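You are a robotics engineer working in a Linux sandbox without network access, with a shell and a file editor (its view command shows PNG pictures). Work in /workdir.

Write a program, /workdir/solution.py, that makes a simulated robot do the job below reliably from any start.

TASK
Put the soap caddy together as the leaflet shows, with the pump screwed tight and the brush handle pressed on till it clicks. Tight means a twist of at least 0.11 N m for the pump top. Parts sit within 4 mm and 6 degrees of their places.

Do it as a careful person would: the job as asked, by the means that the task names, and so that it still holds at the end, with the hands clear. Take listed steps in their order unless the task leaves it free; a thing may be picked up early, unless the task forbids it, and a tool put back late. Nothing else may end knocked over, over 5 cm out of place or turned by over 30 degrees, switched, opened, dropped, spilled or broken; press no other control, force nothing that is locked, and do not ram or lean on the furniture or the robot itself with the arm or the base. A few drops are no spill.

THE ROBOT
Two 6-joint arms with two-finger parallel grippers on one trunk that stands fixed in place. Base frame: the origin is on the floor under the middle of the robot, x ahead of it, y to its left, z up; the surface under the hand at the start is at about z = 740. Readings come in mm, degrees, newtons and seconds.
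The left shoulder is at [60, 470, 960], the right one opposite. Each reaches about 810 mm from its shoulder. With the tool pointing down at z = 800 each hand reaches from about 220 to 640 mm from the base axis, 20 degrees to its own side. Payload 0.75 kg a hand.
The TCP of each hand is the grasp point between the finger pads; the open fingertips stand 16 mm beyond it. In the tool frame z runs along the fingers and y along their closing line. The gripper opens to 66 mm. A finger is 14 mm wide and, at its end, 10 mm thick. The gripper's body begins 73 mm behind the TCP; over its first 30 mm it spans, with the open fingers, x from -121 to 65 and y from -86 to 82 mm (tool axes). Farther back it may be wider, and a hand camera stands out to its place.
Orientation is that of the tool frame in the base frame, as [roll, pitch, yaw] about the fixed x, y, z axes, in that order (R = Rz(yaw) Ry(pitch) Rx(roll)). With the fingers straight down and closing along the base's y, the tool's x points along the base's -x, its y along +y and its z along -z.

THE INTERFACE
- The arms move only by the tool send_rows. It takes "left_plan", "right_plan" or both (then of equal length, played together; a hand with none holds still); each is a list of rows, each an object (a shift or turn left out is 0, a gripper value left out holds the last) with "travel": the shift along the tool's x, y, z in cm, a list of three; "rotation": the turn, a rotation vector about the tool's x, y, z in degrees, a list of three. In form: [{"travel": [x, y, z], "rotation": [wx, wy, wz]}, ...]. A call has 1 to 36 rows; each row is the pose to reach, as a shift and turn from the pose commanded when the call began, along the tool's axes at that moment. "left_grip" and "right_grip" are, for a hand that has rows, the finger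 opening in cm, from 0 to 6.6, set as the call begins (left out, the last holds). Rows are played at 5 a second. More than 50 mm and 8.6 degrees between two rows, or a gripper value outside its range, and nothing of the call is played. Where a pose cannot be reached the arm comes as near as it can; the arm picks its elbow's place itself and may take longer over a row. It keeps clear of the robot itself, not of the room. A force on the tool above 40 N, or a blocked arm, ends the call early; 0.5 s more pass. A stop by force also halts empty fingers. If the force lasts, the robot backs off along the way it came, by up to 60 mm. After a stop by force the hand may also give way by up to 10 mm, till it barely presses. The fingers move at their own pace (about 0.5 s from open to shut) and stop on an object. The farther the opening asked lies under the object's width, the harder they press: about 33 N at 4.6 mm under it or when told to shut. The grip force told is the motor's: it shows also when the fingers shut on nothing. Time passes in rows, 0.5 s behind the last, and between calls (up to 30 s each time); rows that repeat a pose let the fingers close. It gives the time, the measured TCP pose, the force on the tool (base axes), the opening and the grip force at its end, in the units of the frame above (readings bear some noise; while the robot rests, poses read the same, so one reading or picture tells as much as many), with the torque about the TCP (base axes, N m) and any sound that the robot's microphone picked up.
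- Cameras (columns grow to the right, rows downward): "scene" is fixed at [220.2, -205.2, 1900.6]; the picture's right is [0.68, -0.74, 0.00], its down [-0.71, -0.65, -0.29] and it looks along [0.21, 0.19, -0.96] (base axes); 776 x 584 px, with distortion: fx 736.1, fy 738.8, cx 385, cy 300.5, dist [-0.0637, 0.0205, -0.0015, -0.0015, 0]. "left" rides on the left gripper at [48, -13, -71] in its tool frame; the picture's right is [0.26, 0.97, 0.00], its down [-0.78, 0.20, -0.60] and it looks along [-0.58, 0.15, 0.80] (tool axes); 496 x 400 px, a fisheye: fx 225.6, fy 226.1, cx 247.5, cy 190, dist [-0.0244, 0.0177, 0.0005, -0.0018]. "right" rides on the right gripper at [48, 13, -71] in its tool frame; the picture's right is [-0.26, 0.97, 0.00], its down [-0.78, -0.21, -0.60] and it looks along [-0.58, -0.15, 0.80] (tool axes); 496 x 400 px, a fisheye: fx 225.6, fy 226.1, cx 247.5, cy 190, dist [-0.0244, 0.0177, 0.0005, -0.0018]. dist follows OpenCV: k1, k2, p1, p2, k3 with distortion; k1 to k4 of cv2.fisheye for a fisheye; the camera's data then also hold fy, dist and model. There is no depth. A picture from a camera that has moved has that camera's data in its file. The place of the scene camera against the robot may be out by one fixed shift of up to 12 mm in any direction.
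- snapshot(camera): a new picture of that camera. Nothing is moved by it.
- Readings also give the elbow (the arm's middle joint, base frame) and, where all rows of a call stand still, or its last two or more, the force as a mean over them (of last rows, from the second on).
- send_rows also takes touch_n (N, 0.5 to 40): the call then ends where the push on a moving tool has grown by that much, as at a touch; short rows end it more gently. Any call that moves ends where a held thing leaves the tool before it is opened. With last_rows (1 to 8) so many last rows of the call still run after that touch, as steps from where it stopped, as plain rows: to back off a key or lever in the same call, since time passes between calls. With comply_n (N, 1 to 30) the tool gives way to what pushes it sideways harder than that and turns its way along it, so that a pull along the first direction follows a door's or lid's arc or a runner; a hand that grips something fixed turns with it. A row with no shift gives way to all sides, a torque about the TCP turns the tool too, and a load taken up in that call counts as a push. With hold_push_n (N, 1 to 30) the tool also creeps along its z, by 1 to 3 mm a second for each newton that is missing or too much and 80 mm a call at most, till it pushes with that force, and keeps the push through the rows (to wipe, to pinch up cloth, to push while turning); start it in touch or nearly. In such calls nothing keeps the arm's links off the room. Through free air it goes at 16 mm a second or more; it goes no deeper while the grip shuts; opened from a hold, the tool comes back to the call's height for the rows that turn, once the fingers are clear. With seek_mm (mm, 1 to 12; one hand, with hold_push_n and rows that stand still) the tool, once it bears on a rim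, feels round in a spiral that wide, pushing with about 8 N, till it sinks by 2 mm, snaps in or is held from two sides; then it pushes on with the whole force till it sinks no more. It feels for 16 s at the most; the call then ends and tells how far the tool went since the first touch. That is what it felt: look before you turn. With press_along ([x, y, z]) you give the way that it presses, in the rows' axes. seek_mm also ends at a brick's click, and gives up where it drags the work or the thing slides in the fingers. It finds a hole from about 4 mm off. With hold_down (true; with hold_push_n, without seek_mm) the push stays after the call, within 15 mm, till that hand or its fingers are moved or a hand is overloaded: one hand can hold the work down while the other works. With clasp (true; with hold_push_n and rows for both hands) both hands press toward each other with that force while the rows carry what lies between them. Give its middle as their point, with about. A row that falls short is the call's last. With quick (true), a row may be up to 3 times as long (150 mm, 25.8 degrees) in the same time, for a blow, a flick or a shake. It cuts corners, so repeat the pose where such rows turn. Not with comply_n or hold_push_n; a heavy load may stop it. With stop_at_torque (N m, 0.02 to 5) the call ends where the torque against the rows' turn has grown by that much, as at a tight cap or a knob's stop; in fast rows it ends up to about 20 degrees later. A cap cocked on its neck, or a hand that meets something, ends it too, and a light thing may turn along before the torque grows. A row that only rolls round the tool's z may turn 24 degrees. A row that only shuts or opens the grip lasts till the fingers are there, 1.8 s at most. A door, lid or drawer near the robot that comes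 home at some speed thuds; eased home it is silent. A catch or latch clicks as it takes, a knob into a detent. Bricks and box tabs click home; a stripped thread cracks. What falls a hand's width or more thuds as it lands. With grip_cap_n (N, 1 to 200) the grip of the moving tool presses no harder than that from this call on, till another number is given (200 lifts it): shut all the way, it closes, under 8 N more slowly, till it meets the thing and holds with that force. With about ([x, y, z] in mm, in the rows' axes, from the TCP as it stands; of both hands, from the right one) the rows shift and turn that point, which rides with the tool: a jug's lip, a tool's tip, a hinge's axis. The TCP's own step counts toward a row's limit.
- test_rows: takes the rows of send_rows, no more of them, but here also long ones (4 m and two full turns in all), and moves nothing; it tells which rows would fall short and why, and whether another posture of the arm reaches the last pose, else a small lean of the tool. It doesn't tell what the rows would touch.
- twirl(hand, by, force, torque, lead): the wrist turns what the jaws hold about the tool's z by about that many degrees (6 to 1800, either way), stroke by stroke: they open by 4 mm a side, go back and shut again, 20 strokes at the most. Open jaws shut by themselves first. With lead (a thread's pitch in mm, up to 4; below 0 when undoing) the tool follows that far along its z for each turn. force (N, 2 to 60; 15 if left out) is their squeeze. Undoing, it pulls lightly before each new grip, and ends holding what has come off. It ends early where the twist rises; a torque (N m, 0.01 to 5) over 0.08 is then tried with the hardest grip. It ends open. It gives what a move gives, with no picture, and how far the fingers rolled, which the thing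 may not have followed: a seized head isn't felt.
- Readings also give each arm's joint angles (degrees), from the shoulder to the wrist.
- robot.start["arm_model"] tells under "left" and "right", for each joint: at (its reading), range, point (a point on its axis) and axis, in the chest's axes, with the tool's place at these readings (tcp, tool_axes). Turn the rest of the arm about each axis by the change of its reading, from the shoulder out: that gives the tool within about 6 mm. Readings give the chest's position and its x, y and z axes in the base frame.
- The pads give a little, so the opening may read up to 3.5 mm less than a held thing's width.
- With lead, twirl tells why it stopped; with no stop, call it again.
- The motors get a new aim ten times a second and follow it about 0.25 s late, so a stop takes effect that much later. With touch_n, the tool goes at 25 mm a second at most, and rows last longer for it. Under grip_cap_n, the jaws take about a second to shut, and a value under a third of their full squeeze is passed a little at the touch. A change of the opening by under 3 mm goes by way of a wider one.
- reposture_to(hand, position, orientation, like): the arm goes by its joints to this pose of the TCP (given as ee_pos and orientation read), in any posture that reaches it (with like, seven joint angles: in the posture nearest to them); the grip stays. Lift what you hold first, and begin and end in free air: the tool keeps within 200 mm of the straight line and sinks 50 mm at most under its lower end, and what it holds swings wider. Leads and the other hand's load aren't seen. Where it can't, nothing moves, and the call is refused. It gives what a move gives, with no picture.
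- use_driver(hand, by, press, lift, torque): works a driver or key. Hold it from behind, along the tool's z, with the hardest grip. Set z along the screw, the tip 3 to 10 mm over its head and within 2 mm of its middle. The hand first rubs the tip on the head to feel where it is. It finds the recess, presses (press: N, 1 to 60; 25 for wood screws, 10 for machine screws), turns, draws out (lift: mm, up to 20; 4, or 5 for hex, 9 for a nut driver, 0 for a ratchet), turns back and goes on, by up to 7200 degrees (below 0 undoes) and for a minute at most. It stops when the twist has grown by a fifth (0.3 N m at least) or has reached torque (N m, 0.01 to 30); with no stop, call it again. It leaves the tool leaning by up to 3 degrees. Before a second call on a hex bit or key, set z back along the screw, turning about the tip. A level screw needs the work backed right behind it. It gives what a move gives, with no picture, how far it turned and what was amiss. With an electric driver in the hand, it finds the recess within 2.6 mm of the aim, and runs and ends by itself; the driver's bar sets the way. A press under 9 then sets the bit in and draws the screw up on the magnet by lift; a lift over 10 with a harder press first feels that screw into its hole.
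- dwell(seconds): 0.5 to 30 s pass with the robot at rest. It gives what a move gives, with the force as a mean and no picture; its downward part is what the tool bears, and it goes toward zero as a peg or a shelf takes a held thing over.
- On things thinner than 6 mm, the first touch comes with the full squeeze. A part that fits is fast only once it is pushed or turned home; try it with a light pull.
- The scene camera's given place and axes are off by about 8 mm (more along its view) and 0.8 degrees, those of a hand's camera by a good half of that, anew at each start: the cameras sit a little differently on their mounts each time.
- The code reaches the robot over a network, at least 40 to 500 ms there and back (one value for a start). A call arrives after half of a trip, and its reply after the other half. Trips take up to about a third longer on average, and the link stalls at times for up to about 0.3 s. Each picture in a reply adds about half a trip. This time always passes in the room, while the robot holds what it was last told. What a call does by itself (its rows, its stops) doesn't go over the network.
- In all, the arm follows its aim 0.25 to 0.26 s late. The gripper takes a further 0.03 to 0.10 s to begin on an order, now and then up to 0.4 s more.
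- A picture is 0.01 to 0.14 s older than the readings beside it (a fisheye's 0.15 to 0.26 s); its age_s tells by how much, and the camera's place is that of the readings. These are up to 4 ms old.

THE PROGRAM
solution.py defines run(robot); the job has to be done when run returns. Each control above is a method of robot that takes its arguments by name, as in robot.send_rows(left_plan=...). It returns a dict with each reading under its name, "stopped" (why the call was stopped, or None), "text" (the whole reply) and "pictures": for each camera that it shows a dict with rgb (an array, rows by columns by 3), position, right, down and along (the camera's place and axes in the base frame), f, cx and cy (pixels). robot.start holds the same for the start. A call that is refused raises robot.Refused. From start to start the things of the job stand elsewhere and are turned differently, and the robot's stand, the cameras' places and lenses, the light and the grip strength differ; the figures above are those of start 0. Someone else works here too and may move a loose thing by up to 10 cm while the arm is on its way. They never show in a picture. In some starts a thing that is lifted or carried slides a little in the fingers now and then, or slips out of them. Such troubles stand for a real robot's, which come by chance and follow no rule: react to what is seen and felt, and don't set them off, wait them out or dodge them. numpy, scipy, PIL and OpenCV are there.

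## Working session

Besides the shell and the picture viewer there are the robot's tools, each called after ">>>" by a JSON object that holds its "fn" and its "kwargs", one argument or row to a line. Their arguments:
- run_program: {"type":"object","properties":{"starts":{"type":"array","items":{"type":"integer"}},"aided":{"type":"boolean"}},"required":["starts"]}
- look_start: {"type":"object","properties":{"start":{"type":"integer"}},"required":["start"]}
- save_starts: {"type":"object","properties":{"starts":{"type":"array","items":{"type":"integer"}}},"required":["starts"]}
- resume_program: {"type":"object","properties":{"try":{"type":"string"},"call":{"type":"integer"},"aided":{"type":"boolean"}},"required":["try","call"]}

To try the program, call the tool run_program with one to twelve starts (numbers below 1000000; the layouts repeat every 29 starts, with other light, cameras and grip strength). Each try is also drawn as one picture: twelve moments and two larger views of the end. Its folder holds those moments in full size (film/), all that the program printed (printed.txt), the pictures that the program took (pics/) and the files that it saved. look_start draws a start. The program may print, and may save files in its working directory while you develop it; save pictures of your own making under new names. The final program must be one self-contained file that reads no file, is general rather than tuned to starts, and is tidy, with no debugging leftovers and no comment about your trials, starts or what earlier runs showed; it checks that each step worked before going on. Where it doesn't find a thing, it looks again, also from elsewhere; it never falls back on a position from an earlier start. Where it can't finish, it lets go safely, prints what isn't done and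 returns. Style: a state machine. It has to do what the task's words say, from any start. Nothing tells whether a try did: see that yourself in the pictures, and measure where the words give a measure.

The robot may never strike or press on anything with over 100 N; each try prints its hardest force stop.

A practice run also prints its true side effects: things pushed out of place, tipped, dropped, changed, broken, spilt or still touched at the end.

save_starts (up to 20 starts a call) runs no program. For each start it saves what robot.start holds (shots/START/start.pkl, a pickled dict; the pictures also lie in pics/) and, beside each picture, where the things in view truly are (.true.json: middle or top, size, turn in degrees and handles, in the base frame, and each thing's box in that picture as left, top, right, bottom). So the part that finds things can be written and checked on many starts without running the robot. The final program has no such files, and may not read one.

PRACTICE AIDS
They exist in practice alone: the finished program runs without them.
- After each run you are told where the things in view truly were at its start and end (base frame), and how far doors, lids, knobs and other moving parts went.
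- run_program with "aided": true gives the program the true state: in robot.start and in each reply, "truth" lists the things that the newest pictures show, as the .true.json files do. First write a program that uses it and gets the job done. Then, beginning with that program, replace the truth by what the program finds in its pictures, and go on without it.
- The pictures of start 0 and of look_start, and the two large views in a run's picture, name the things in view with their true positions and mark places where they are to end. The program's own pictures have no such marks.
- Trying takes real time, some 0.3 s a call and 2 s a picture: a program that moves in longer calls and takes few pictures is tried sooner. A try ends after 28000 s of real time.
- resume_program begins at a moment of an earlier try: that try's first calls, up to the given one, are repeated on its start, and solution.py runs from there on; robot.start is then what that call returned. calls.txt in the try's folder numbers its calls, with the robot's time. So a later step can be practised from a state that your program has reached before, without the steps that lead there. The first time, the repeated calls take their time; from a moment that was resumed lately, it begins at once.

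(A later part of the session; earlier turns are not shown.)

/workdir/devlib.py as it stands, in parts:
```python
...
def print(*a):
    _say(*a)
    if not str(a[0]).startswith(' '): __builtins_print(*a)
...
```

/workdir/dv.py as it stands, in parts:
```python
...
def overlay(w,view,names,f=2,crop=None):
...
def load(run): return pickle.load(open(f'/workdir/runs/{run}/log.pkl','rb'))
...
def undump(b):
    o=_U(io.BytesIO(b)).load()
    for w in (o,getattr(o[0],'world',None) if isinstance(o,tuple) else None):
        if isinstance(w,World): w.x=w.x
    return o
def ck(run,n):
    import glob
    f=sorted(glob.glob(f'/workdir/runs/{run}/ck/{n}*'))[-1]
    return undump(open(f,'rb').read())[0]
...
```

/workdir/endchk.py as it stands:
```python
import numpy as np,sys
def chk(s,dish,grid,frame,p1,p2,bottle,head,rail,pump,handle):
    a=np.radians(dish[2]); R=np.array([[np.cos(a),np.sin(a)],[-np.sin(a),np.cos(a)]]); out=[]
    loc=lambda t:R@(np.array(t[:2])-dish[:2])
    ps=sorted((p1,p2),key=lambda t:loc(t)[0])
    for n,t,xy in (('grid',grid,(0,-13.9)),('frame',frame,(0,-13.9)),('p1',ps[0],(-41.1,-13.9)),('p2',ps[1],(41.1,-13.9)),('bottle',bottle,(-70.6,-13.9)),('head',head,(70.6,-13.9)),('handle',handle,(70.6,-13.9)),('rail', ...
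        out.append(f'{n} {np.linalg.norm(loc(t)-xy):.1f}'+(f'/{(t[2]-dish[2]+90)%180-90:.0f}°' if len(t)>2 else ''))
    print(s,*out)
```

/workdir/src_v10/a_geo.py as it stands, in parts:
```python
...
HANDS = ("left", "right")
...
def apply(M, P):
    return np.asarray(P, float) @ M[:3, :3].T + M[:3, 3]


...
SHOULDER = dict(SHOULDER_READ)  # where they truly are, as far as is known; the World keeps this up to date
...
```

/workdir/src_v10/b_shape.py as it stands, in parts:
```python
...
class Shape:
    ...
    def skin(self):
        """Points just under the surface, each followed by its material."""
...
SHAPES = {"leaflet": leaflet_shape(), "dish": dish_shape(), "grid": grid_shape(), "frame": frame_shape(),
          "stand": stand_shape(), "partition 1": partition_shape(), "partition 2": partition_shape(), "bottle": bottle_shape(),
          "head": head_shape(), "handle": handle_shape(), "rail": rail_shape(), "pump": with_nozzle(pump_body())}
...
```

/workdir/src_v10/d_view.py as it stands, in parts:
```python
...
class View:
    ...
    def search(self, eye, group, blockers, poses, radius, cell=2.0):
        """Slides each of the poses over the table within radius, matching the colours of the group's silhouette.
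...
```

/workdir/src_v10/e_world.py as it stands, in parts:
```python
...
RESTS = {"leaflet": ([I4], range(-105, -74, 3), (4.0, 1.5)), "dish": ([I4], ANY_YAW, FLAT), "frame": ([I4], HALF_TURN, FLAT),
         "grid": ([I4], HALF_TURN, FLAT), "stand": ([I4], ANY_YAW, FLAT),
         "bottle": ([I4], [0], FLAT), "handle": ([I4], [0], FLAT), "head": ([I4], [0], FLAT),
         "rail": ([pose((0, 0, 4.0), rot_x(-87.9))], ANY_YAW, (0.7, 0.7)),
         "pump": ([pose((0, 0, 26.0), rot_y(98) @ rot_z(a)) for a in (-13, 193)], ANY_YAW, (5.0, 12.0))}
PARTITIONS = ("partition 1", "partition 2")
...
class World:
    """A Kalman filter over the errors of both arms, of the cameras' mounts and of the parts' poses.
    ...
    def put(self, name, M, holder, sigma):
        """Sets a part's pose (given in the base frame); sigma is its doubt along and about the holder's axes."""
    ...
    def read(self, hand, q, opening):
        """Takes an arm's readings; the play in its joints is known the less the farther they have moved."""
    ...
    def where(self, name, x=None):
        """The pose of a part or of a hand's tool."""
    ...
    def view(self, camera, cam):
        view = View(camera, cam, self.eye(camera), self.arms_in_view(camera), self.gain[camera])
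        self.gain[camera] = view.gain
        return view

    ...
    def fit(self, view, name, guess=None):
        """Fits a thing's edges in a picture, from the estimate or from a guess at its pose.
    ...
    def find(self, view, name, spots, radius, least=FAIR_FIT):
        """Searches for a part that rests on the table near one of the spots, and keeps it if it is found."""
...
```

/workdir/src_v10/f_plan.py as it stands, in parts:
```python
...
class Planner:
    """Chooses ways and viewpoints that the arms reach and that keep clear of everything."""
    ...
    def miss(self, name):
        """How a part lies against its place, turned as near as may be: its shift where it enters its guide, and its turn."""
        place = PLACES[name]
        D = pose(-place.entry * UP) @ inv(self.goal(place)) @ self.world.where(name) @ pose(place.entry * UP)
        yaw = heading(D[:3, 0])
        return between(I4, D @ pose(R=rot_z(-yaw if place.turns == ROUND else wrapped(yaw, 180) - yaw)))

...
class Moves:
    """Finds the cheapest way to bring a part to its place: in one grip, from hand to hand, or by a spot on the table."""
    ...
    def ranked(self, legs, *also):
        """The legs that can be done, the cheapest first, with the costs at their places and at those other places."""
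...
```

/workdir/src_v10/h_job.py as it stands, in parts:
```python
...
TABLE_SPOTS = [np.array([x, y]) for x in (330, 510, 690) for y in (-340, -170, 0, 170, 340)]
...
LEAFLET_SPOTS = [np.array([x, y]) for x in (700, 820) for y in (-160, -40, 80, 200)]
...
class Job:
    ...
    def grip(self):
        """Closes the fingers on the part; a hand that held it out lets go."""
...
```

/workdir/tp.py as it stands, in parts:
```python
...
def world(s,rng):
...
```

View /workdir/runs/052_start1047/film.png

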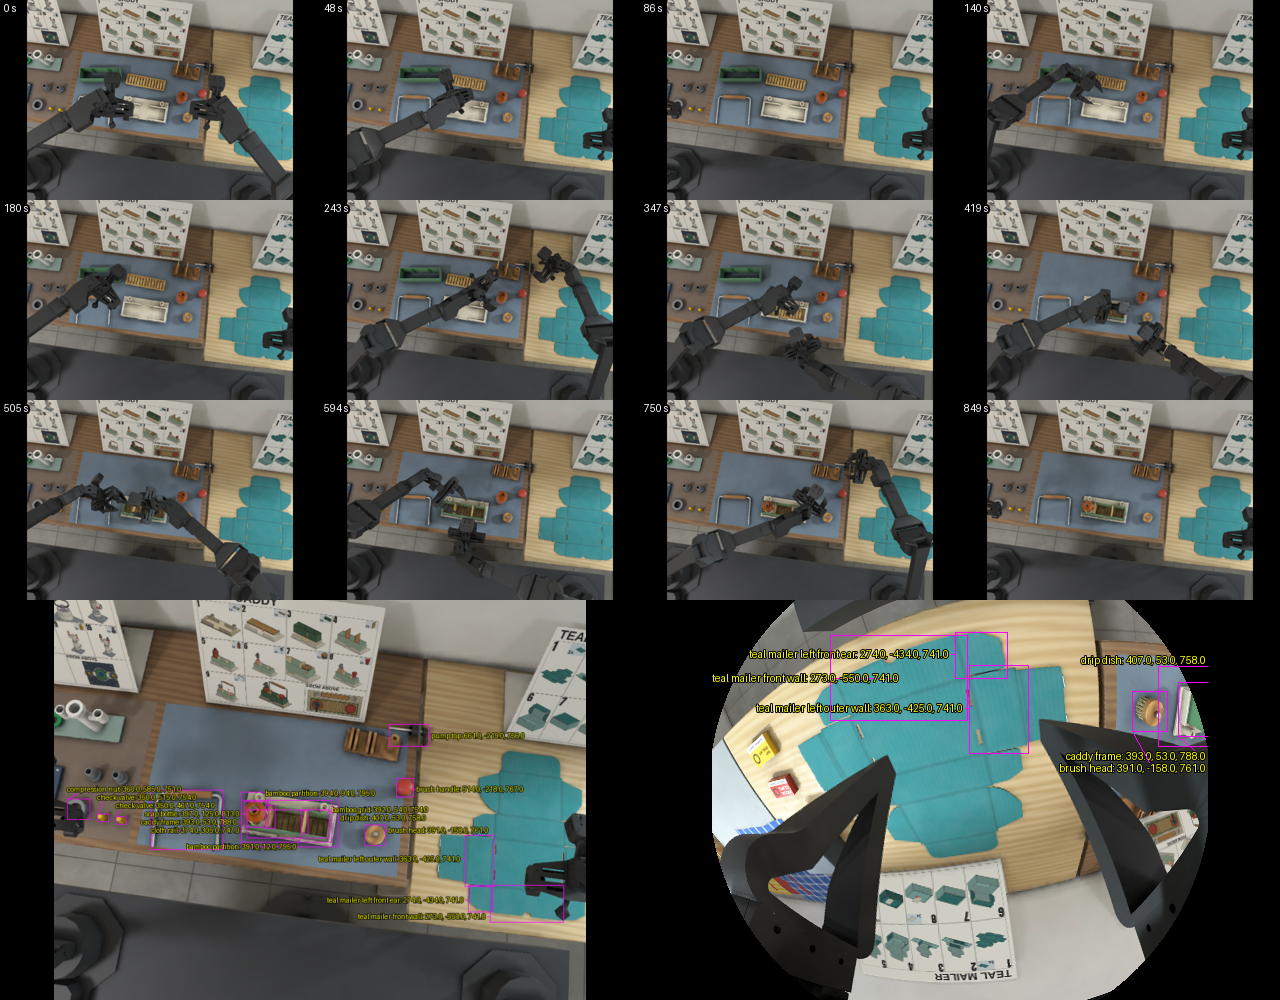

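```bash
cd /workdir; export OMP_NUM_THREADS=1 OPENBLAS_NUM_THREADS=1; ls runs/052_start1047/pics | head -12 | tr '\n' ' '; cat runs/052_start1047/pics/000_scene.json | head -c 700; echo; head -5 runs/052_start1047/calls.txt; cat > t45.py <<'E'
from dv import *
import glob,time
def cam(f):
    c=json.load(open(f.replace('.png','.json'))); c['rgb']=cv2.imread(f)[...,::-1].copy(); return c
fs=sorted(glob.glob('runs/052_start1047/pics/*_scene.png')); print(fs[:3])
j=ck('046_start206','000_survey'); j2=ck('046_start206','199_choose') if glob.glob('runs/046_start206/ck/199_choose*') else None
print([f.split('/')[-1] for f in sorted(glob.glob('runs/046_start206/ck/*')) if 190<int(f.split('/')[-1][:3])<203])
c=cam(fs[1]); print({k:v for k,v in c.items() if k!='rgb'})
w=World(c); p=Planner(w)
for h in HANDS: w.read(h,p.home[h],66)
v=w.view('scene',c)
print('leaflet',w.find(v,'leaflet',LEAFLET_SPOTS,75,0.8),w.trials)
for name in RESTS:
    if name not in ("leaflet", *PARTITIONS): print(name,w.find(v,name,TABLE_SPOTS,95,0.72),w.trials[:2], name in w.base and apply(w.where(name),SHAPES[name].middle))
print(w.where('leaflet') if 'leaflet' in w.base else None)
cv2.imwrite('v/a.png',overlay(w,v,list(w.base),2.2))
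E
python t45.py
```

```text
000_left.json 000_left.png 000_right.json 000_right.png 000_scene.json 000_scene.png 004_scene.json 004_scene.png 007_left.json 007_left.png 010_left.json 010_left.png {"position": [236.0, -29.6, 1780.3], "right": [0.1191, -0.9929, 0.0], "down": [-0.9717, -0.1165, -0.2055], "along": [0.204, 0.0245, -0.9787], "f": 624.0, "cx": 385.0, "cy": 300.5, "fy": 626.3, "dist": [-0.0637, 0.0205, -0.0015, -0.0015, 0], "model": "radial", "age_s": 0.091}
1 4.0 s send_rows
2 7.7 s send_rows
3 7.8 s snapshot
4 42.5 s send_rows
5 42.7 s snapshot
['runs/052_start1047/pics/000_scene.png', 'runs/052_start1047/pics/004_scene.png', 'runs/052_start1047/pics/026_scene.png']
['193_release.pkl', '197_check.pkl', '199_choose.pkl', '200_approach.pkl']
{'position': [236.0, -29.6, 1780.3], 'right': [0.1191, -0.9929, 0.0], 'down': [-0.9717, -0.1165, -0.2055], 'along': [0.204, 0.0245, -0.9787], 'f': 624.0, 'cx': 385.0, 'cy': 300.5, 'fy': 626.3, 'dist': [-0.0637, 0.0205, -0.0015, -0.0015, 0], 'model': 'radial', 'age_s': 0.104}
leaflet False [(np.float64(0.5928446163490784), np.float64(0.3656834323957932))]
dish False [(np.float64(1.2131661501937094), np.float64(0.6605622497611228)), (np.float64(1.2038234703487167), np.float64(0.6596963040775069))] False
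frame True [(np.float64(1.533342811699315), np.float64(0.938300702209874)), (np.float64(1.1860909139754363), np.float64(0.7597075974585601))] [553.74 301.47 770.  ]
grid True [(np.float64(1.8787602763852305), np.float64(0.9978904109677499)), (np.float64(1.2305790824849274), np.float64(0.6272196812588838))] [549.85  77.97 744.  ]
stand True [(np.float64(1.3103595211689059), np.float64(0.8070093825046603)), (np.float64(1.1966308359686795), np.float64(0.7975389365736906))] [ 625.66 -123.59  781.  ]
bottle True [(np.float64(1.4727366350955786), np.float64(0.8751624606914343))] [ 478.07 -108.58  795.  ]
handle True [(np.float64(1.733743795842967), np.float64(0.8950595946024273)), (np.float64(0.7887099378354315), np.float64(0.5393993549592261))] [ 514.33 -207.12  767.5 ]
head True [(np.float64(1.5009807923867795), np.float64(0.97636490855957)), (np.float64(0.7505310760220726), np.float64(0.5028329328974922))] [ 390.52 -148.27  761.  ]
rail True [(np.float64(1.480378370522537), np.float64(0.9819242169847869)), (np.float64(0.8452604220724286), np.float64(0.6268415854788006))] [377.64 316.35 746.69]
pump False [(np.float64(0.9220026302348792), np.float64(0.4493514764320075)), (np.float64(0.8721847698207301), np.float64(0.41605781168894))] False
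None
```

```bash
cd /workdir; export OMP_NUM_THREADS=1 OPENBLAS_NUM_THREADS=1; python - <<'E'
from endchk import chk
chk(1044,(365,6,-100),(352,9,-101),(352,9,-100),(345,-31,80),(359,50,-100),(364,80),(341,-61),(402,0,-100),(354,82,-99),(341,-61))
chk(1048,(334,-98,-79),(321,-101,101),(321,-101,102),(329,-141,-79),(313,-61,-79),(305,-31),(333,-171),(371,-91,102),(295,-33,-78),(333,-171))
chk(1049,(387,31,-96),(373,32,-96),(373,33,84),(377,74,-96),(369,-7,-96),(380,103),(367,-38),(424,27,-96),(369,104,-94),(367,-38))
chk(1050,(412,93,-90),(398,94,-90),(399,94,-90),(398,135,-90),(399,53,-90),(398,165),(398,23),(447,94,-90),(388,165,-89),(398,23))
chk(1051,(392,69,-91),(378,70,89),(378,69,-91),(378,29,-91),(379,111,-91),(378,140),(377,1),(429,69,-91),(368,140,-90),(377,1))
chk(1052,(321,153,-88),(307,153,-89),(308,153,-88),(309,112,-89),(306,194,-89),(307,224),(309,83),(360,154,92),(297,224,-88),(309,83))
chk(1053,(311,68,-88),(297,68,-88),(298,68,-88),(299,27,-88),(297,109,-88),(296,139),(299,-3),(348,70,92),(286,139,-87),(299,-3))
chk(1054,(357,-39,-89),(343,-39,90),(343,-40,-89),(343,-81,-89),(342,0,-89),(342,31),(345,-109),(396,-39,-89),(331,31,-88),(345,-109))
chk(1057,(360,-88,76),(374,-91,76),(375,-91,-104),(384,-51,-104),(364,-131,-104),(358,-158),(391,-24),(324,-79,76),(368,-161,76),(391,-24))
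E
cat > t46.py <<'E'
from dv import *
import glob
for run in('046_start206','044_start206','041_start177'):
    f=[f for f in sorted(glob.glob(f'runs/{run}/ck/*approach*')) if undump(open(f,'rb').read())[0].name=='pump'][0]
    j=undump(open(f,'rb').read())[0]; w=j.world; p=j.planner
    print(f,p.area.ravel(),p.cramped,'leaflet' in w.base and w.where('leaflet')[:3,3],w.where('pump')[:3].ravel(),w.where('stand')[:3,3],SHOULDER)
    for p.cramped in(False,True):
        m=Moves(p,'pump',[]); L=list(m.ranked(m.first)); print(p.cramped,len(L),[(l.hand,round(l.cost,1),l.grip.width,l.grip.tool[:3,3].round()) for l in L[:8]])
E
python t46.py
```

```text
1044 grid 0.9/-1° frame 0.9/0° p1 1.2/0° p2 1.3/0° bottle 2.1 head 2.0 handle 2.0 rail 0.6/0° pump 2.3/1°
1048 grid 0.7/0° frame 0.7/1° p1 0.8/0° p2 0.8/0° bottle 1.9 head 1.3 handle 1.3 rail 0.5/1° pump 1.8/1°
1049 grid 0.5/0° frame 0.6/0° p1 0.8/0° p2 1.4/0° bottle 0.6 head 1.2 handle 1.2 rail 0.1/0° pump 1.3/2°
1050 grid 1.0/0° frame 1.3/0° p1 0.9/0° p2 1.4/0° bottle 1.4 head 0.6 handle 0.6 rail 2.4/0° pump 1.4/1°
1051 grid 0.8/0° frame 0.3/0° p1 0.7/0° p2 1.1/0° bottle 1.3 head 2.4 handle 2.4 rail 0.7/0° pump 1.0/1°
1052 grid 0.5/-1° frame 1.0/0° p1 0.5/-1° p2 0.7/-1° bottle 2.5 head 1.2 handle 1.2 rail 1.8/0° pump 2.9/0°
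1053 grid 0.5/0° frame 1.0/0° p1 1.4/0° p2 0.7/0° bottle 1.6 head 0.6 handle 0.6 rail 0.7/0° pump 2.1/1°
1054 grid 0.3/-1° frame 0.8/0° p1 1.9/0° p2 1.1/0° bottle 0.4 head 1.1 handle 1.1 rail 1.9/0° pump 0.6/1°
1057 grid 0.6/0° frame 1.6/0° p1 0.5/0° p2 0.7/0° bottle 2.5 head 1.2 handle 1.2 rail 0.1/0° pump 2.1/0°
runs/046_start206/ck/200_approach.pkl [ 300.09 -276.48  677.9   390.82] False [682.46 102.48 744.53] [   0.11    0.99    0.07  667.15    0.16    0.05   -0.99 -169.47   -0.98    0.12   -0.16  764.83] [ 621.52 -131.13  739.64] {'left': array([ 63.14, 473.46, 960.79]), 'right': array([  59.6 , -468.17,  960.42])}
False 11 [('right', np.float64(2.4), 5, array([-10.,  -6.,  38.])), ('right', np.float64(2.5), 5, array([-11.,  -3.,  41.])), ('right', np.float64(2.7), 5, array([-11.,  -3.,  38.])), ('right', np.float64(2.9), 5, array([-11.,  -3.,  38.])), ('right', np.float64(3.1), 5, array([-10.,  -6.,  41.])), ('right', np.float64(3.1), 5, array([-11.,  -3.,  41.])), ('right', np.float64(4.8), 5, array([-9., -5., 20.])), ('right', np.float64(5.0), 5, array([-9., -5., 44.]))]
True 111 [('right', np.float64(2.2), 5, array([-11.,  -3.,  41.])), ('right', np.float64(2.4), 5, array([-10.,  -6.,  38.])), ('right', np.float64(2.5), 5, array([-11.,  -3.,  41.])), ('right', np.float64(2.7), 5, array([-11.,  -3.,  38.])), ('right', np.float64(2.9), 5, array([-11.,  -3.,  38.])), ('right', np.float64(2.9), 5, array([-10.,  -6.,  41.])), ('right', np.float64(3.1), 5, array([-10.,  -6.,  41.])), ('right', np.float64(3.3), 29.5, array([-13.,  -3.,  66.]))]
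runs/044_start206/ck/228_approach.pkl [ 300.11 -276.42  678.01  390.85] False [682.39 102.67 744.84] [   0.11    0.99    0.07  667.22    0.16    0.05   -0.99 -169.66   -0.98    0.12   -0.15  764.62] [ 622.74 -130.96  739.54] {'left': array([ 63.06, 473.43, 960.  ]), 'right': array([  59.39, -468.22,  960.59])}
False 10 [('right', np.float64(2.4), 5, array([-10.,  -6.,  38.])), ('right', np.float64(2.5), 5, array([-11.,  -3.,  41.])), ('right', np.float64(2.7), 5, array([-11.,  -3.,  38.])), ('right', np.float64(2.9), 5, array([-11.,  -3.,  38.])), ('right', np.float64(3.0), 5, array([-11.,  -3.,  41.])), ('right', np.float64(3.1), 5, array([-10.,  -6.,  41.])), ('right', np.float64(4.8), 5, array([-9., -5., 20.])), ('right', np.float64(5.0), 5, array([-9., -5., 44.]))]
True 111 [('right', np.float64(2.2), 5, array([-11.,  -3.,  41.])), ('right', np.float64(2.4), 5, array([-10.,  -6.,  38.])), ('right', np.float64(2.5), 5, array([-11.,  -3.,  41.])), ('right', np.float64(2.7), 5, array([-11.,  -3.,  38.])), ('right', np.float64(2.9), 5, array([-11.,  -3.,  38.])), ('right', np.float64(3.0), 5, array([-10.,  -6.,  41.])), ('right', np.float64(3.1), 5, array([-10.,  -6.,  41.])), ('right', np.float64(3.3), 29.5, array([-13.,  -3.,  66.]))]
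runs/041_start177/ck/231_approach.pkl [ 268.29 -272.61  664.23  389.73] False [681.09 106.55 744.19] [  -0.34    0.94    0.07  666.41    0.13    0.12   -0.98 -166.92   -0.93   -0.32   -0.16  765.8 ] [ 620.35 -131.52  739.53] {'left': array([ 60.6 , 474.31, 960.57]), 'right': array([  60.08, -467.28,  960.97])}
False 7 [('right', np.float64(2.3), 5, array([-8., -8., 41.])), ('right', np.float64(2.7), 5, array([-8., -8., 38.])), ('right', np.float64(3.1), 5, array([-8., -8., 38.])), ('right', np.float64(3.8), 5, array([-8., -8., 41.])), ('right', np.float64(4.6), 5, array([-7., -7., 20.])), ('right', np.float64(5.0), 5, array([-7., -7., 44.])), ('right', np.float64(7.5), 5, array([-5., -9., 20.]))]
True 92 [('right', np.float64(2.0), 5, array([-8., -8., 41.])), ('right', np.float64(2.3), 5, array([-8., -8., 41.])), ('right', np.float64(2.7), 5, array([-8., -8., 38.])), ('right', np.float64(3.1), 29.5, array([-10.,  -8.,  66.])), ('right', np.float64(3.1), 5, array([-8., -8., 38.])), ('right', np.float64(3.2), 29.5, array([-10.,  -8.,  66.])), ('right', np.float64(3.3), 5, array([-7., -7., 44.])), ('right', np.float64(3.3), 29.5, array([-10.,  -8.,  68.]))]
```

View /workdir/v/a.png

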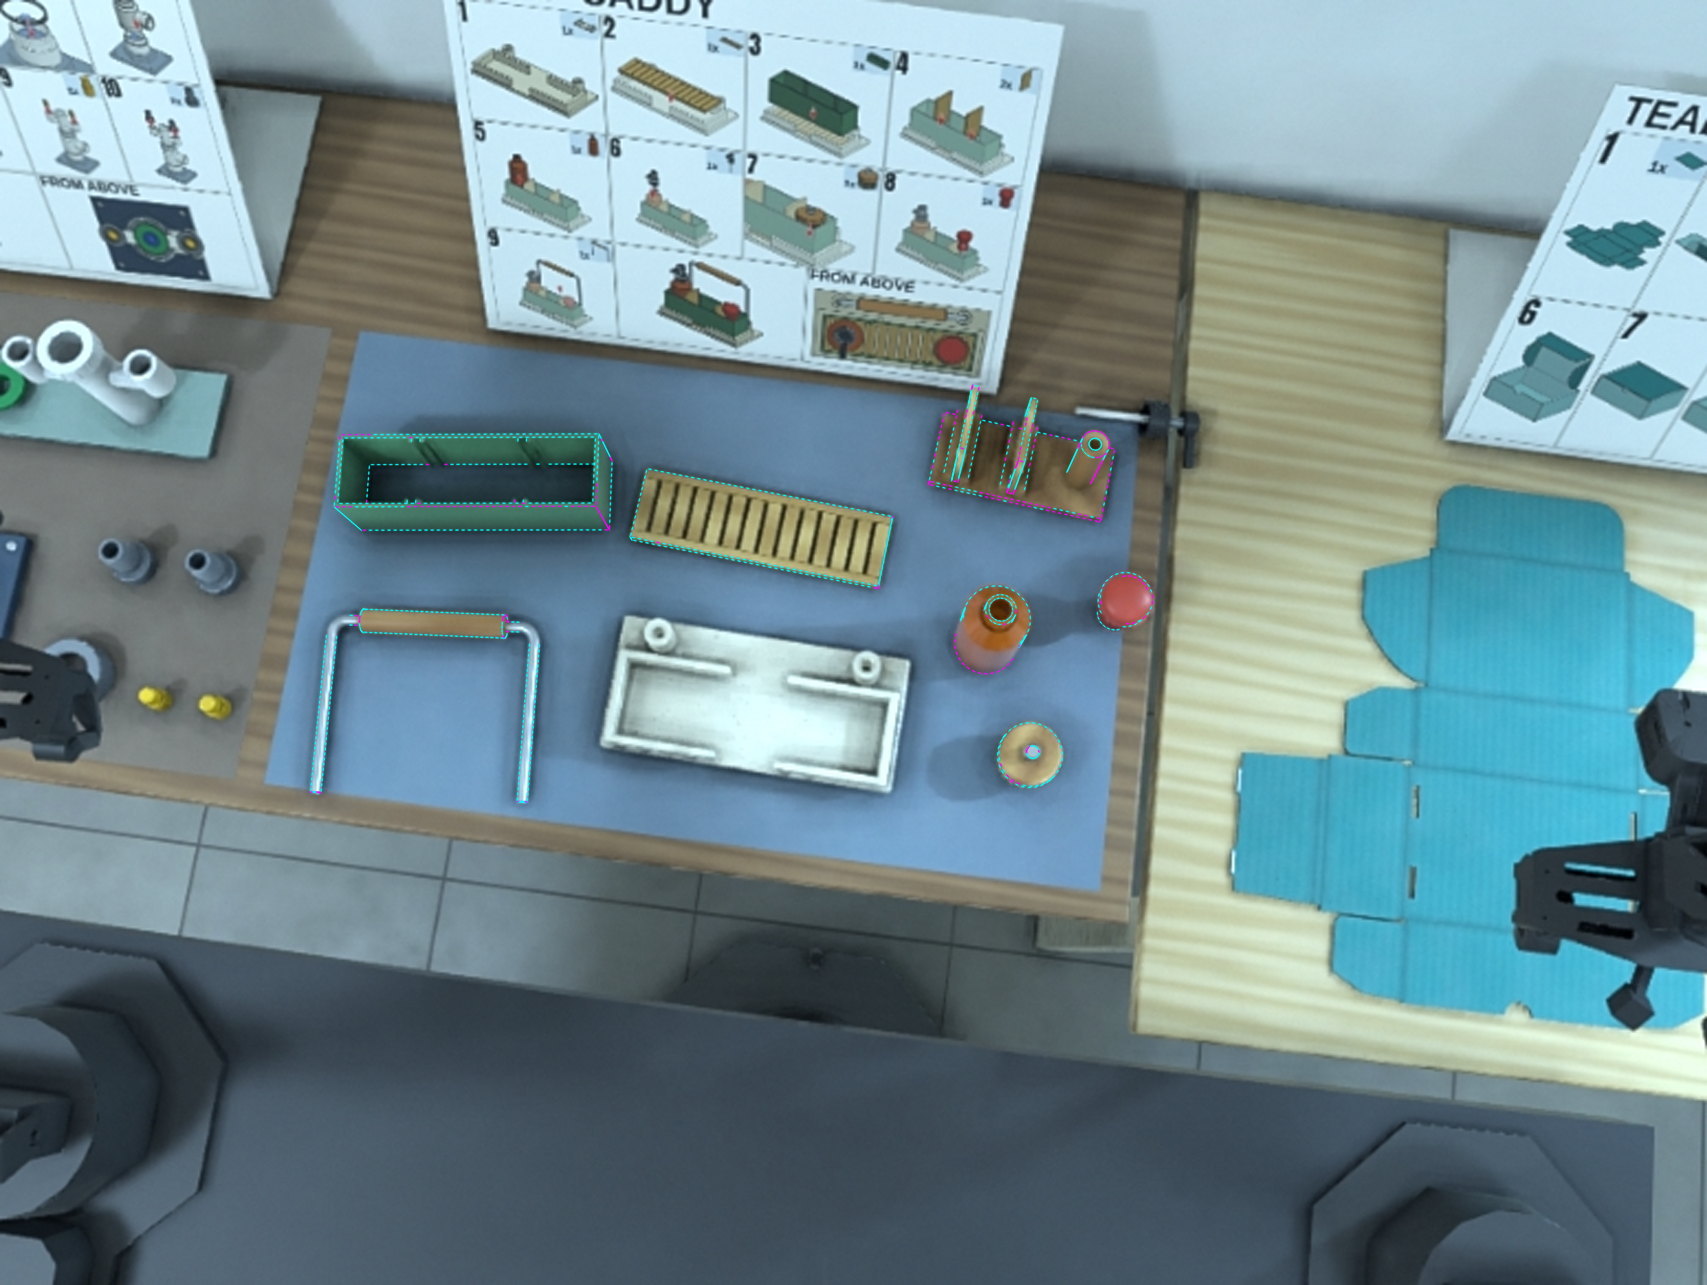

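```bash
cd /workdir; export OMP_NUM_THREADS=1 OPENBLAS_NUM_THREADS=1; sed -n 1,175p src/d_view.py; grep -n -i -A14 "leaflet" src/b_shape.py | head -50
```

```text
from c_hand import *
# ---------------------------------------------------------------- pictures

# hue, its spread, then the ranges of saturation and of brightness against the mat's
COLOURS = {BAMBOO: (38, 9, 0.25, 1.1, 0.08, 9), GREEN: (115, 34, 0.17, 1.1, 0.08, 9), BROWN: (28, 8, 0.42, 1.1, 0.15, 1.7),
           ORANGE: (21, 7.5, 0.48, 1.1, 0.08, 9), RED: (5, 8, 0.35, 1.1, 0.08, 9), WOOD: (32, 8, 0.3, 0.9, 0.08, 9),
           BRISTLE: (42, 14, 0.2, 0.8, 0.2, 9)}
MAT = np.array([112.0, 121.0, 127.0])


def ramp(v, edge, width):
    return np.clip(0.5 + (v - edge) / width, 0, 1)


def likeness(raw, gain):
    """How well each pixel suits each material, from 0 to 1; gain balances the picture on the mat's colour."""
    rgb = raw * gain.astype(np.float32)
    glare, blank = ramp(raw.max(2), 240, 24), ramp(raw.min(2), 232, 24)
    hue, saturation, value = cv2.split(cv2.cvtColor(rgb, cv2.COLOR_RGB2HSV))
    value = value / MAT.max()
    warmth = np.log((rgb[..., 0] + 8) / (rgb[..., 2] + 8))
    like = {m: ramp(-np.abs(wrapped(hue - h)), -1.4 * dh - 10 * glare, dh) * ramp(saturation, s0 * (1 - 0.4 * glare), 0.12) * ramp(-saturation, -s1, 0.12)
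            * ramp(value, v0, 0.15) * ramp(-value, -v1, 0.4) for m, (h, dh, s0, s1, v0, v1) in COLOURS.items()}
    pale = ramp(-saturation, -0.3, 0.12)
    shaded = ramp(warmth, 0.1, 0.08) * ramp(-saturation, -0.42, 0.1) * ramp(-np.abs(hue - 40), -16, 10) * ramp(value, 0.38, 0.15) * ramp(-value, -1, 0.3)
    like[CREAM] = np.maximum(pale * np.maximum(ramp(warmth, 0.04, 0.1) * ramp(value, 0.8, 0.4), blank), shaded)
    like[WHITE] = np.maximum(pale * np.maximum(ramp(warmth, 0.0, 0.1) * ramp(value, 1.1, 0.3), blank), shaded)
    like[STEEL] = pale * np.maximum(ramp(warmth, -0.03, 0.08) * ramp(value, 0.35, 0.3), np.maximum(ramp(value, 1.45, 0.3), blank))
    like[BLACK] = like[ROBOT] = ramp(-value, -0.62, 0.25) * ramp(-saturation * np.maximum(value, 0.3), -0.14, 0.08)
    like[GROUND] = 0 * value
    return np.stack([like[m] for m in range(len(like))], -1).astype(np.float32)


def sampled(image, uv):
    uv = uv.astype(np.float32)
    return cv2.remap(image, uv[..., 0], uv[..., 1], cv2.INTER_LINEAR, borderMode=cv2.BORDER_REPLICATE)


def in_sight(cam, P, margin=4):
    """Pixels of points in the camera's frame, and which of them the picture covers."""
    uv = project(cam, P)
    height, width = cam["rgb"].shape[:2]
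    seen = (P[..., 2] > 0.3 * norm(P)) & (uv > margin).all(-1) & (uv < [width - 1 - margin, height - 1 - margin]).all(-1)
    if cam["model"] == "fisheye":
        seen &= norm(uv - [cam["cx"], cam["cy"]]) < width / 2 - 2 - margin
    return uv, seen


def cast_all(things, eye, rays):
    """How far rays from eye go among things (pairs of shape and pose), and the material that they meet."""
    far, what = np.full(len(rays), np.inf), np.zeros(len(rays), int)
    for shape, M in things:
        v = apply(M, shape.middle) - eye
        k = np.flatnonzero((v @ v - np.maximum(rays @ v, 0) ** 2 < shape.radius**2))
        if len(k):
            f, w = shape.cast(apply(inv(M), eye), rays[k] @ M[:3, :3])
            nearer = f < far[k]
            far[k[nearer]], what[k[nearer]] = f[nearer], w[nearer]
    return far, what


class Edges:
    """The visible edge points of a shape in a picture, each with the picture's edges nearby that might be it."""

    def __init__(self, view, shape, M, things, reach):
        """M is the shape's pose and things are all that can hide it, in the camera's frame."""
        points, stretches, smooth = shape.samples(inv(M)[:3, 3])
        lever, P, along = points - shape.middle, apply(M, points), stretches @ M[:3, :3].T
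        uv, seen = in_sight(view.cam, P)
        seen[seen] = cast_all(things, np.zeros(3), unit(P[seen]))[0] > norm(P[seen]) - 1.5
        lever, P, along, uv, smooth = lever[seen], P[seen], along[seen], uv[seen], smooth[seen]
        rate = np.stack([project(view.cam, P + 0.01 * e) - uv for e in I3], -1) / 0.01
        tangent = np.einsum("nij,nj->ni", rate, along)
        normal = unit(tangent)[:, ::-1] * [-1, 1]
        across = np.einsum("ni,nij->nj", normal, rate)
        pixel = across / norm(across)[:, None] ** 2
        sides = [cast_all(things, np.zeros(3), unit(P + u * 1.5 * pixel)) for u in SIDES]
        keep = (norm(tangent) > 0.5) & ~(smooth & (sides[0][1] == sides[1][1]))
        for far, what in sides:
            keep &= (far > norm(P) - 12) | ((what != ROBOT) & (far > norm(P) - 40))
        push = (across @ M[:3, :3])[keep]
        self.rates = np.c_[push, np.radians(np.cross(lever[keep], push))]
        self.uv, self.normal = uv[keep], normal[keep]
        self.length = np.minimum(norm(tangent[keep]), 12.0)
        self.noise, self.leeway = np.hypot(0.3, 0.12 * norm(push)), np.hypot(0.75, 0.5 * norm(push))
        self.telling = self.length * np.where(sides[0][1] == sides[1][1], 0.3, 1.0)[keep]
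        self.count = len(self.uv)
        if self.count:
            self._find(view, [what[keep] for _, what in sides], reach)

    def _find(self, view, materials, reach):
        d = np.arange(-2 * int(reach) - 6, 2 * int(reach) + 7) / 2
        line = self.uv[:, None] + d[None, :, None] * self.normal[:, None]
        side = (self.normal[:, ::-1] * [-1, 1])[:, None]
        strip = sum(sampled(view.rgb, line + o * side) for o in (-1, 0, 1)) / 3
        step = norm(strip[:, 2:] - strip[:, :-2]) / (strip[:, 1:-1].max(2) + 50)
        before, here, after = step[:, 2:-4], step[:, 3:-3], step[:, 4:-2]
        offset = d[4:-4] + 0.25 * (before - after) / np.minimum(before - 2 * here + after, -1e-6)
        score = ((here > before) & (here >= after)) * here**2 / (here**2 + 0.055**2)
        col, row = np.moveaxis(np.clip(np.rint(line).astype(int), 0, np.array(view.rgb.shape[1::-1]) - 1), -1, 0)
        a, b = (m[:, None] for m in materials)
        low, high = (row[:, :-8], col[:, :-8]), (row[:, 8:], col[:, 8:])
        suits_a = np.where(a == GROUND, 1 - 0.6 * view.like[(*low, b)], view.like[(*low, a)])
        suits_b = np.where(b == GROUND, 1 - 0.6 * view.like[(*high, a)], view.like[(*high, b)])
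        score = score * np.where(a == b, 0.1 + 0.7 * np.maximum(suits_a, suits_b), (0.2 + 0.8 * suits_a) * (0.2 + 0.8 * suits_b))
        best = np.argsort(-score, axis=1)[:, :5]
        self.score = np.take_along_axis(score, best, 1)
        self.offset = np.where(self.score > 0, np.take_along_axis(offset, best, 1), 99)

    def support(self, moves, blur):
        """For each move of the shape (six numbers), how well each candidate edge is met."""
        miss = self.offset - (moves @ self.rates.T)[..., None]
        return self.score * np.exp(-0.5 * (miss / np.hypot(blur, self.noise)[:, None]) ** 2)

    def share(self, move):
        """How much of the edges is met after a move, with leeway for the model's own errors."""
        miss = (self.offset - (self.rates @ move)[:, None]) / self.leeway[:, None]
        return np.minimum((self.score * np.exp(-0.5 * miss**2)).max(1) / 0.25, 1) @ self.telling / self.telling.sum()

    def worth(self, moves, blur):
        return np.log(1 + self.support(moves, blur).max(-1) / 0.15) @ self.length / 12

    def settle(self, moves, mean, spread, blurs, trust):
        """Slides each move onto the edges under a prior; gives the moves and the information in the edges."""
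        prior = np.linalg.inv(spread)
        for blur in blurs:
            met = self.support(moves, blur)
            sharp = met**2
            aim = (sharp * self.offset).sum(-1) / (sharp.sum(-1) + 1e-12)
            weight = met.max(-1) / (met.max(-1) + 0.15) * self.length * trust / (self.noise**2 + 0.25 * blur**2)
            information = np.einsum("kn,ni,nj->kij", weight, self.rates, self.rates)
            moves = np.linalg.solve(information + prior, ((weight * aim) @ self.rates + prior @ mean)[..., None])[..., 0]
        return moves, information


class View:
    """One picture with its colours balanced on the mat."""

    def __init__(self, camera, cam, eye, arms, gain):
        self.camera, self.cam, self.eye, self.arms = camera, cam, eye, arms
        ground = np.stack(np.meshgrid(np.arange(270.0, 620, 6), np.arange(-290.0, 300, 6), [TABLE]), -1).reshape(-1, 3)
        uv, seen = in_sight(cam, apply(inv(eye), ground))
        rgb = cam["rgb"][uv[seen, 1].astype(int), uv[seen, 0].astype(int)] + 1.0
        tint = rgb / rgb.mean(1, keepdims=True) * gain / gain.mean() - MAT / MAT.mean()
        mat = (norm(tint) < 0.1) & (rgb.mean(1) > 55) & (rgb.mean(1) < 200)
        if mat.sum() > 200:
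            cool = tint[:, 0] - tint[:, 2]
            mat &= cool < np.percentile(cool[mat], 25) + 0.06
            gain = MAT / np.median(rgb[mat], axis=0)
        self.gain = gain
        self.rgb = cam["rgb"].astype(np.float32)
        self.like = likeness(cv2.GaussianBlur(self.rgb, (0, 0), 0.6), gain)

    def discount(self, earlier, things):
        """Rules out the pixels that look as they did in an earlier picture of a fixed camera, but for where things lay then."""
        now, then = (cv2.GaussianBlur(view.rgb * view.gain.astype(np.float32), (0, 0), 1) for view in (self, earlier))
        same = ramp(-norm(now - then) / (then.max(2) + 30), -0.12, 0.08)
        covered = np.zeros(same.shape, np.uint8)
        for shape, M in things:
            cv2.fillConvexPoly(covered, cv2.convexHull(project(self.cam, apply(inv(self.eye) @ M, shape.corners)).astype(np.int32)), 1)
        self.like *= (1 - same * (1 - cv2.dilate(covered, np.ones((9, 9)))))[..., None]

    def evidence(self, points, materials, things):
        """How much the picture speaks for (1) or against (-1) each of a part's materials at each point, and which points it shows."""
        P = apply(inv(self.eye), points)
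        uv, seen = in_sight(self.cam, P, 1)
        col, row = np.rint(uv[seen]).astype(int).T
        first, which = np.unique(row // 2 * 1000 + col // 2, return_index=True, return_inverse=True)[1:]
        far, what = (a[which] for a in cast_all(things + self.arms, self.eye[:3, 3], unit(points[seen][first] - self.eye[:3, 3])))
        like = self.like[..., materials][row, col]
        taken = self.like[row, col, what] * (what != ROBOT)
        votes = np.zeros((len(points), len(materials)), np.float32)
        votes[seen] = np.maximum(like, 0.7 * like.max(1, keepdims=True)) * (2 - taken[:, None]) - 1
        seen[seen] = far > norm(P[seen]) - 2
        return votes * seen[:, None], seen
268:def leaflet_shape():
269-    s = Shape(berth=6)
270-    corners = [(-210, 0, 2.5), (210, 0, 2.5), (210, 147, 263.5), (-210, 147, 263.5)]
271-    s.solid(CREAM, corners + [(x, y + 3, z) for x, y, z in corners])
272-    for a, b in zip(corners, corners[1:] + corners[:1]):
273-        s.line(a, b, 12)
274-    drawings = {GREEN: ([(18, 238), (30, 246), (79, 229), (69, 206), (18, 222)], [(-62, 52), (5, 38), (-4, 24), (-62, 40)],
275-                        [(3, 145), (68, 122), (59, 108), (3, 122)]),
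276-                BAMBOO: ([(100, 22), (150, 22), (150, 51), (100, 51)], [(-90, 234), (-81, 242), (-19, 220), (-27, 211)]),
277-                RED: ([(158, 27), (178, 27), (178, 47), (158, 47)],)}
278-    for material, outlines in drawings.items():
279-        for outline in outlines:
280-            s.solid(material, [(x, 0.491 * up - proud, 2.5 + 0.871 * up) for x, up in outline for proud in (0, 1)])
281-    return s.done()
282-
--
284:SHAPES = {"leaflet": leaflet_shape(), "dish": dish_shape(), "grid": grid_shape(), "frame": frame_shape(),
285-          "stand": stand_shape(), "partition 1": partition_shape(), "partition 2": partition_shape(), "bottle": bottle_shape(),
286-          "head": head_shape(), "handle": handle_shape(), "rail": rail_shape(), "pump": with_nozzle(pump_body())}
287-NOZZLE, PUMP_BODY = with_nozzle(Shape()), pump_body().done()
```

```bash
cd /workdir; export OMP_NUM_THREADS=1 OPENBLAS_NUM_THREADS=1; cat > t46.py <<'E'
from dv import *
j=ck('046_start206','199_choose'); w=j.world; p=j.planner; L=w.where('leaflet'); print(L, apply(L,SHAPES['leaflet'].middle))
del w.base['leaflet']; p.area[1,0]=660
for p.cramped in(False,True):
    m=Moves(p,'pump',[]); print('without leaflet',p.cramped,len(list(m.ranked(m.first))))
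def cam(f):
    c=json.load(open(f.replace('.png','.json'))); c['rgb']=cv2.imread(f)[...,::-1].copy(); return c
c=cam('runs/052_start1047/pics/004_scene.png'); w=World(c); p=Planner(w)
for h in HANDS: w.read(h,p.home[h],66)
v=w.view('scene',c); print(v.gain)
w.put('leaflet',L,None,[25,25,4,1.5,1.5,10]); print(w.fit(v,'leaflet',L)[:2]); print(w.search(v,'leaflet',[L],20))
m=SHAPES['leaflet'].skin[:,3].astype(int); print(np.bincount(m))
cv2.imwrite('v/a.png',np.hstack([overlay(w,v,['leaflet'],1),cv2.cvtColor((np.clip(v.like[...,np.bincount(m).argmax()],0,1)*255).astype(np.uint8),cv2.COLOR_GRAY2BGR)]))
E
python t46.py; python - <<'E'
from dv import *
import glob
n=0;miss=[]
for r in sorted(glob.glob('runs/04[1-8]_*/ck/003_calibrate.pkl')):
    try: j=undump(open(r,'rb').read())[0]
    except Exception as e: continue
    n+=1
    if 'leaflet' not in j.world.base: miss.append(r[5:18])
    else: print(apply(j.world.where('leaflet'),SHAPES['leaflet'].middle).round(), j.world.where('leaflet')[0,3].round(), j.planner.area[1,0].round(),end='; ')
print(n,miss)
E
```

```text
[[ -0.01   1.     0.02 682.46]
 [ -1.    -0.01   0.   102.48]
 [  0.    -0.02   1.   744.53]
 [  0.     0.     0.     1.  ]] [759.99 101.45 876.06]
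without leaflet False 0
without leaflet True 0
[0.95 0.88 0.88]
(np.float64(0.662522735629621), np.float64(620.0065022172214))
[(-0.1529274880886078, array([[ -0.01,   1.  ,   0.02, 678.46],
       [ -1.  ,  -0.01,   0.  ,  96.48],
       [  0.  ,  -0.02,   1.  , 744.53],
       [  0.  ,   0.  ,   0.  ,   1.  ]]))]
[  0 198  13  21   0   0   3]
[766.  54. 875.] 688.0 732.0; [736. 103. 873.] 658.0 664.0; [ 716. -143.  875.] 639.0 594.0; [770. 108. 876.] 693.0 769.0; [812. 133. 875.] 735.0 754.0; [769.  63. 874.] 691.0 651.0; [710.  83. 874.] 633.0 602.0; [714. -13. 876.] 637.0 612.0; [754.  41. 874.] 675.0 717.0; [725.  10. 875.] 648.0 646.0; [769.  63. 874.] 691.0 651.0; [717.  73. 875.] 640.0 610.0; [779. -58. 867.] 699.0 673.0; [753.  15. 875.] 675.0 633.0; [823.  52. 876.] 746.0 715.0; [737. -95. 886.] 661.0 661.0; [759. -48. 877.] 681.0 661.0; [703. -54. 874.] 626.0 662.0; [716.   4. 876.] 639.0 623.0; [736. -17. 875.] 658.0 627.0; [736. -17. 875.] 659.0 627.0; [764.  72. 867.] 684.0 655.0; [756.  29. 876.] 680.0 715.0; [798. 126. 876.] 722.0 692.0; [ 829. -132.  875.] 751.0 781.0; [714.  66. 876.] 636.0 610.0; [720.   9. 876.] 644.0 639.0; [694. 143. 874.] 617.0 592.0; [706.  98. 875.] 628.0 592.0; [730.  97. 875.] 653.0 636.0; [703. -54. 874.] 626.0 662.0; [798. 126. 876.] 722.0 693.0; [772.   4. 875.] 695.0 670.0; [766.  54. 876.] 688.0 735.0; [750.  85. 875.] 672.0 672.0; [679. 163. 872.] 602.0 617.0; [770. 132. 876.] 693.0 713.0; [760.  93. 875.] 683.0 678.0; [ 712. -150.  875.] 634.0 587.0; [771. 106. 875.] 694.0 772.0; [ 829. -132.  875.] 752.0 781.0; [714.  66. 876.] 636.0 610.0; [750.  85. 875.] 672.0 672.0; [760.  93. 875.] 683.0 678.0; [771. 106. 875.] 694.0 772.0; [ 827. -134.  874.] 750.0 778.0; [714.  66. 876.] 636.0 610.0; [750.  85. 875.] 672.0 672.0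; [760.  93. 875.] 683.0 678.0; [771. 106. 875.] 694.0 772.0; [811. 141. 875.] 734.0 758.0; [780.  57. 876.] 704.0 661.0; [710.  70. 875.] 633.0 607.0; [703.  65. 875.] 626.0 596.0; [756. -29. 876.] 679.0 656.0; [702. 127. 876.] 626.0 601.0; [694. 106. 879.] 617.0 584.0; [726.  85. 875.] 649.0 631.0; [765.  -3. 875.] 687.0 665.0; [751.  78. 874.] 672.0 715.0; [686. 173. 867.] 609.0 622.0; [755. 153. 875.] 678.0 697.0; [ 714. -133.  874.] 636.0 596.0; [749.  -5. 875.] 672.0 628.0; [835.  54. 876.] 758.0 725.0; 65 []
```

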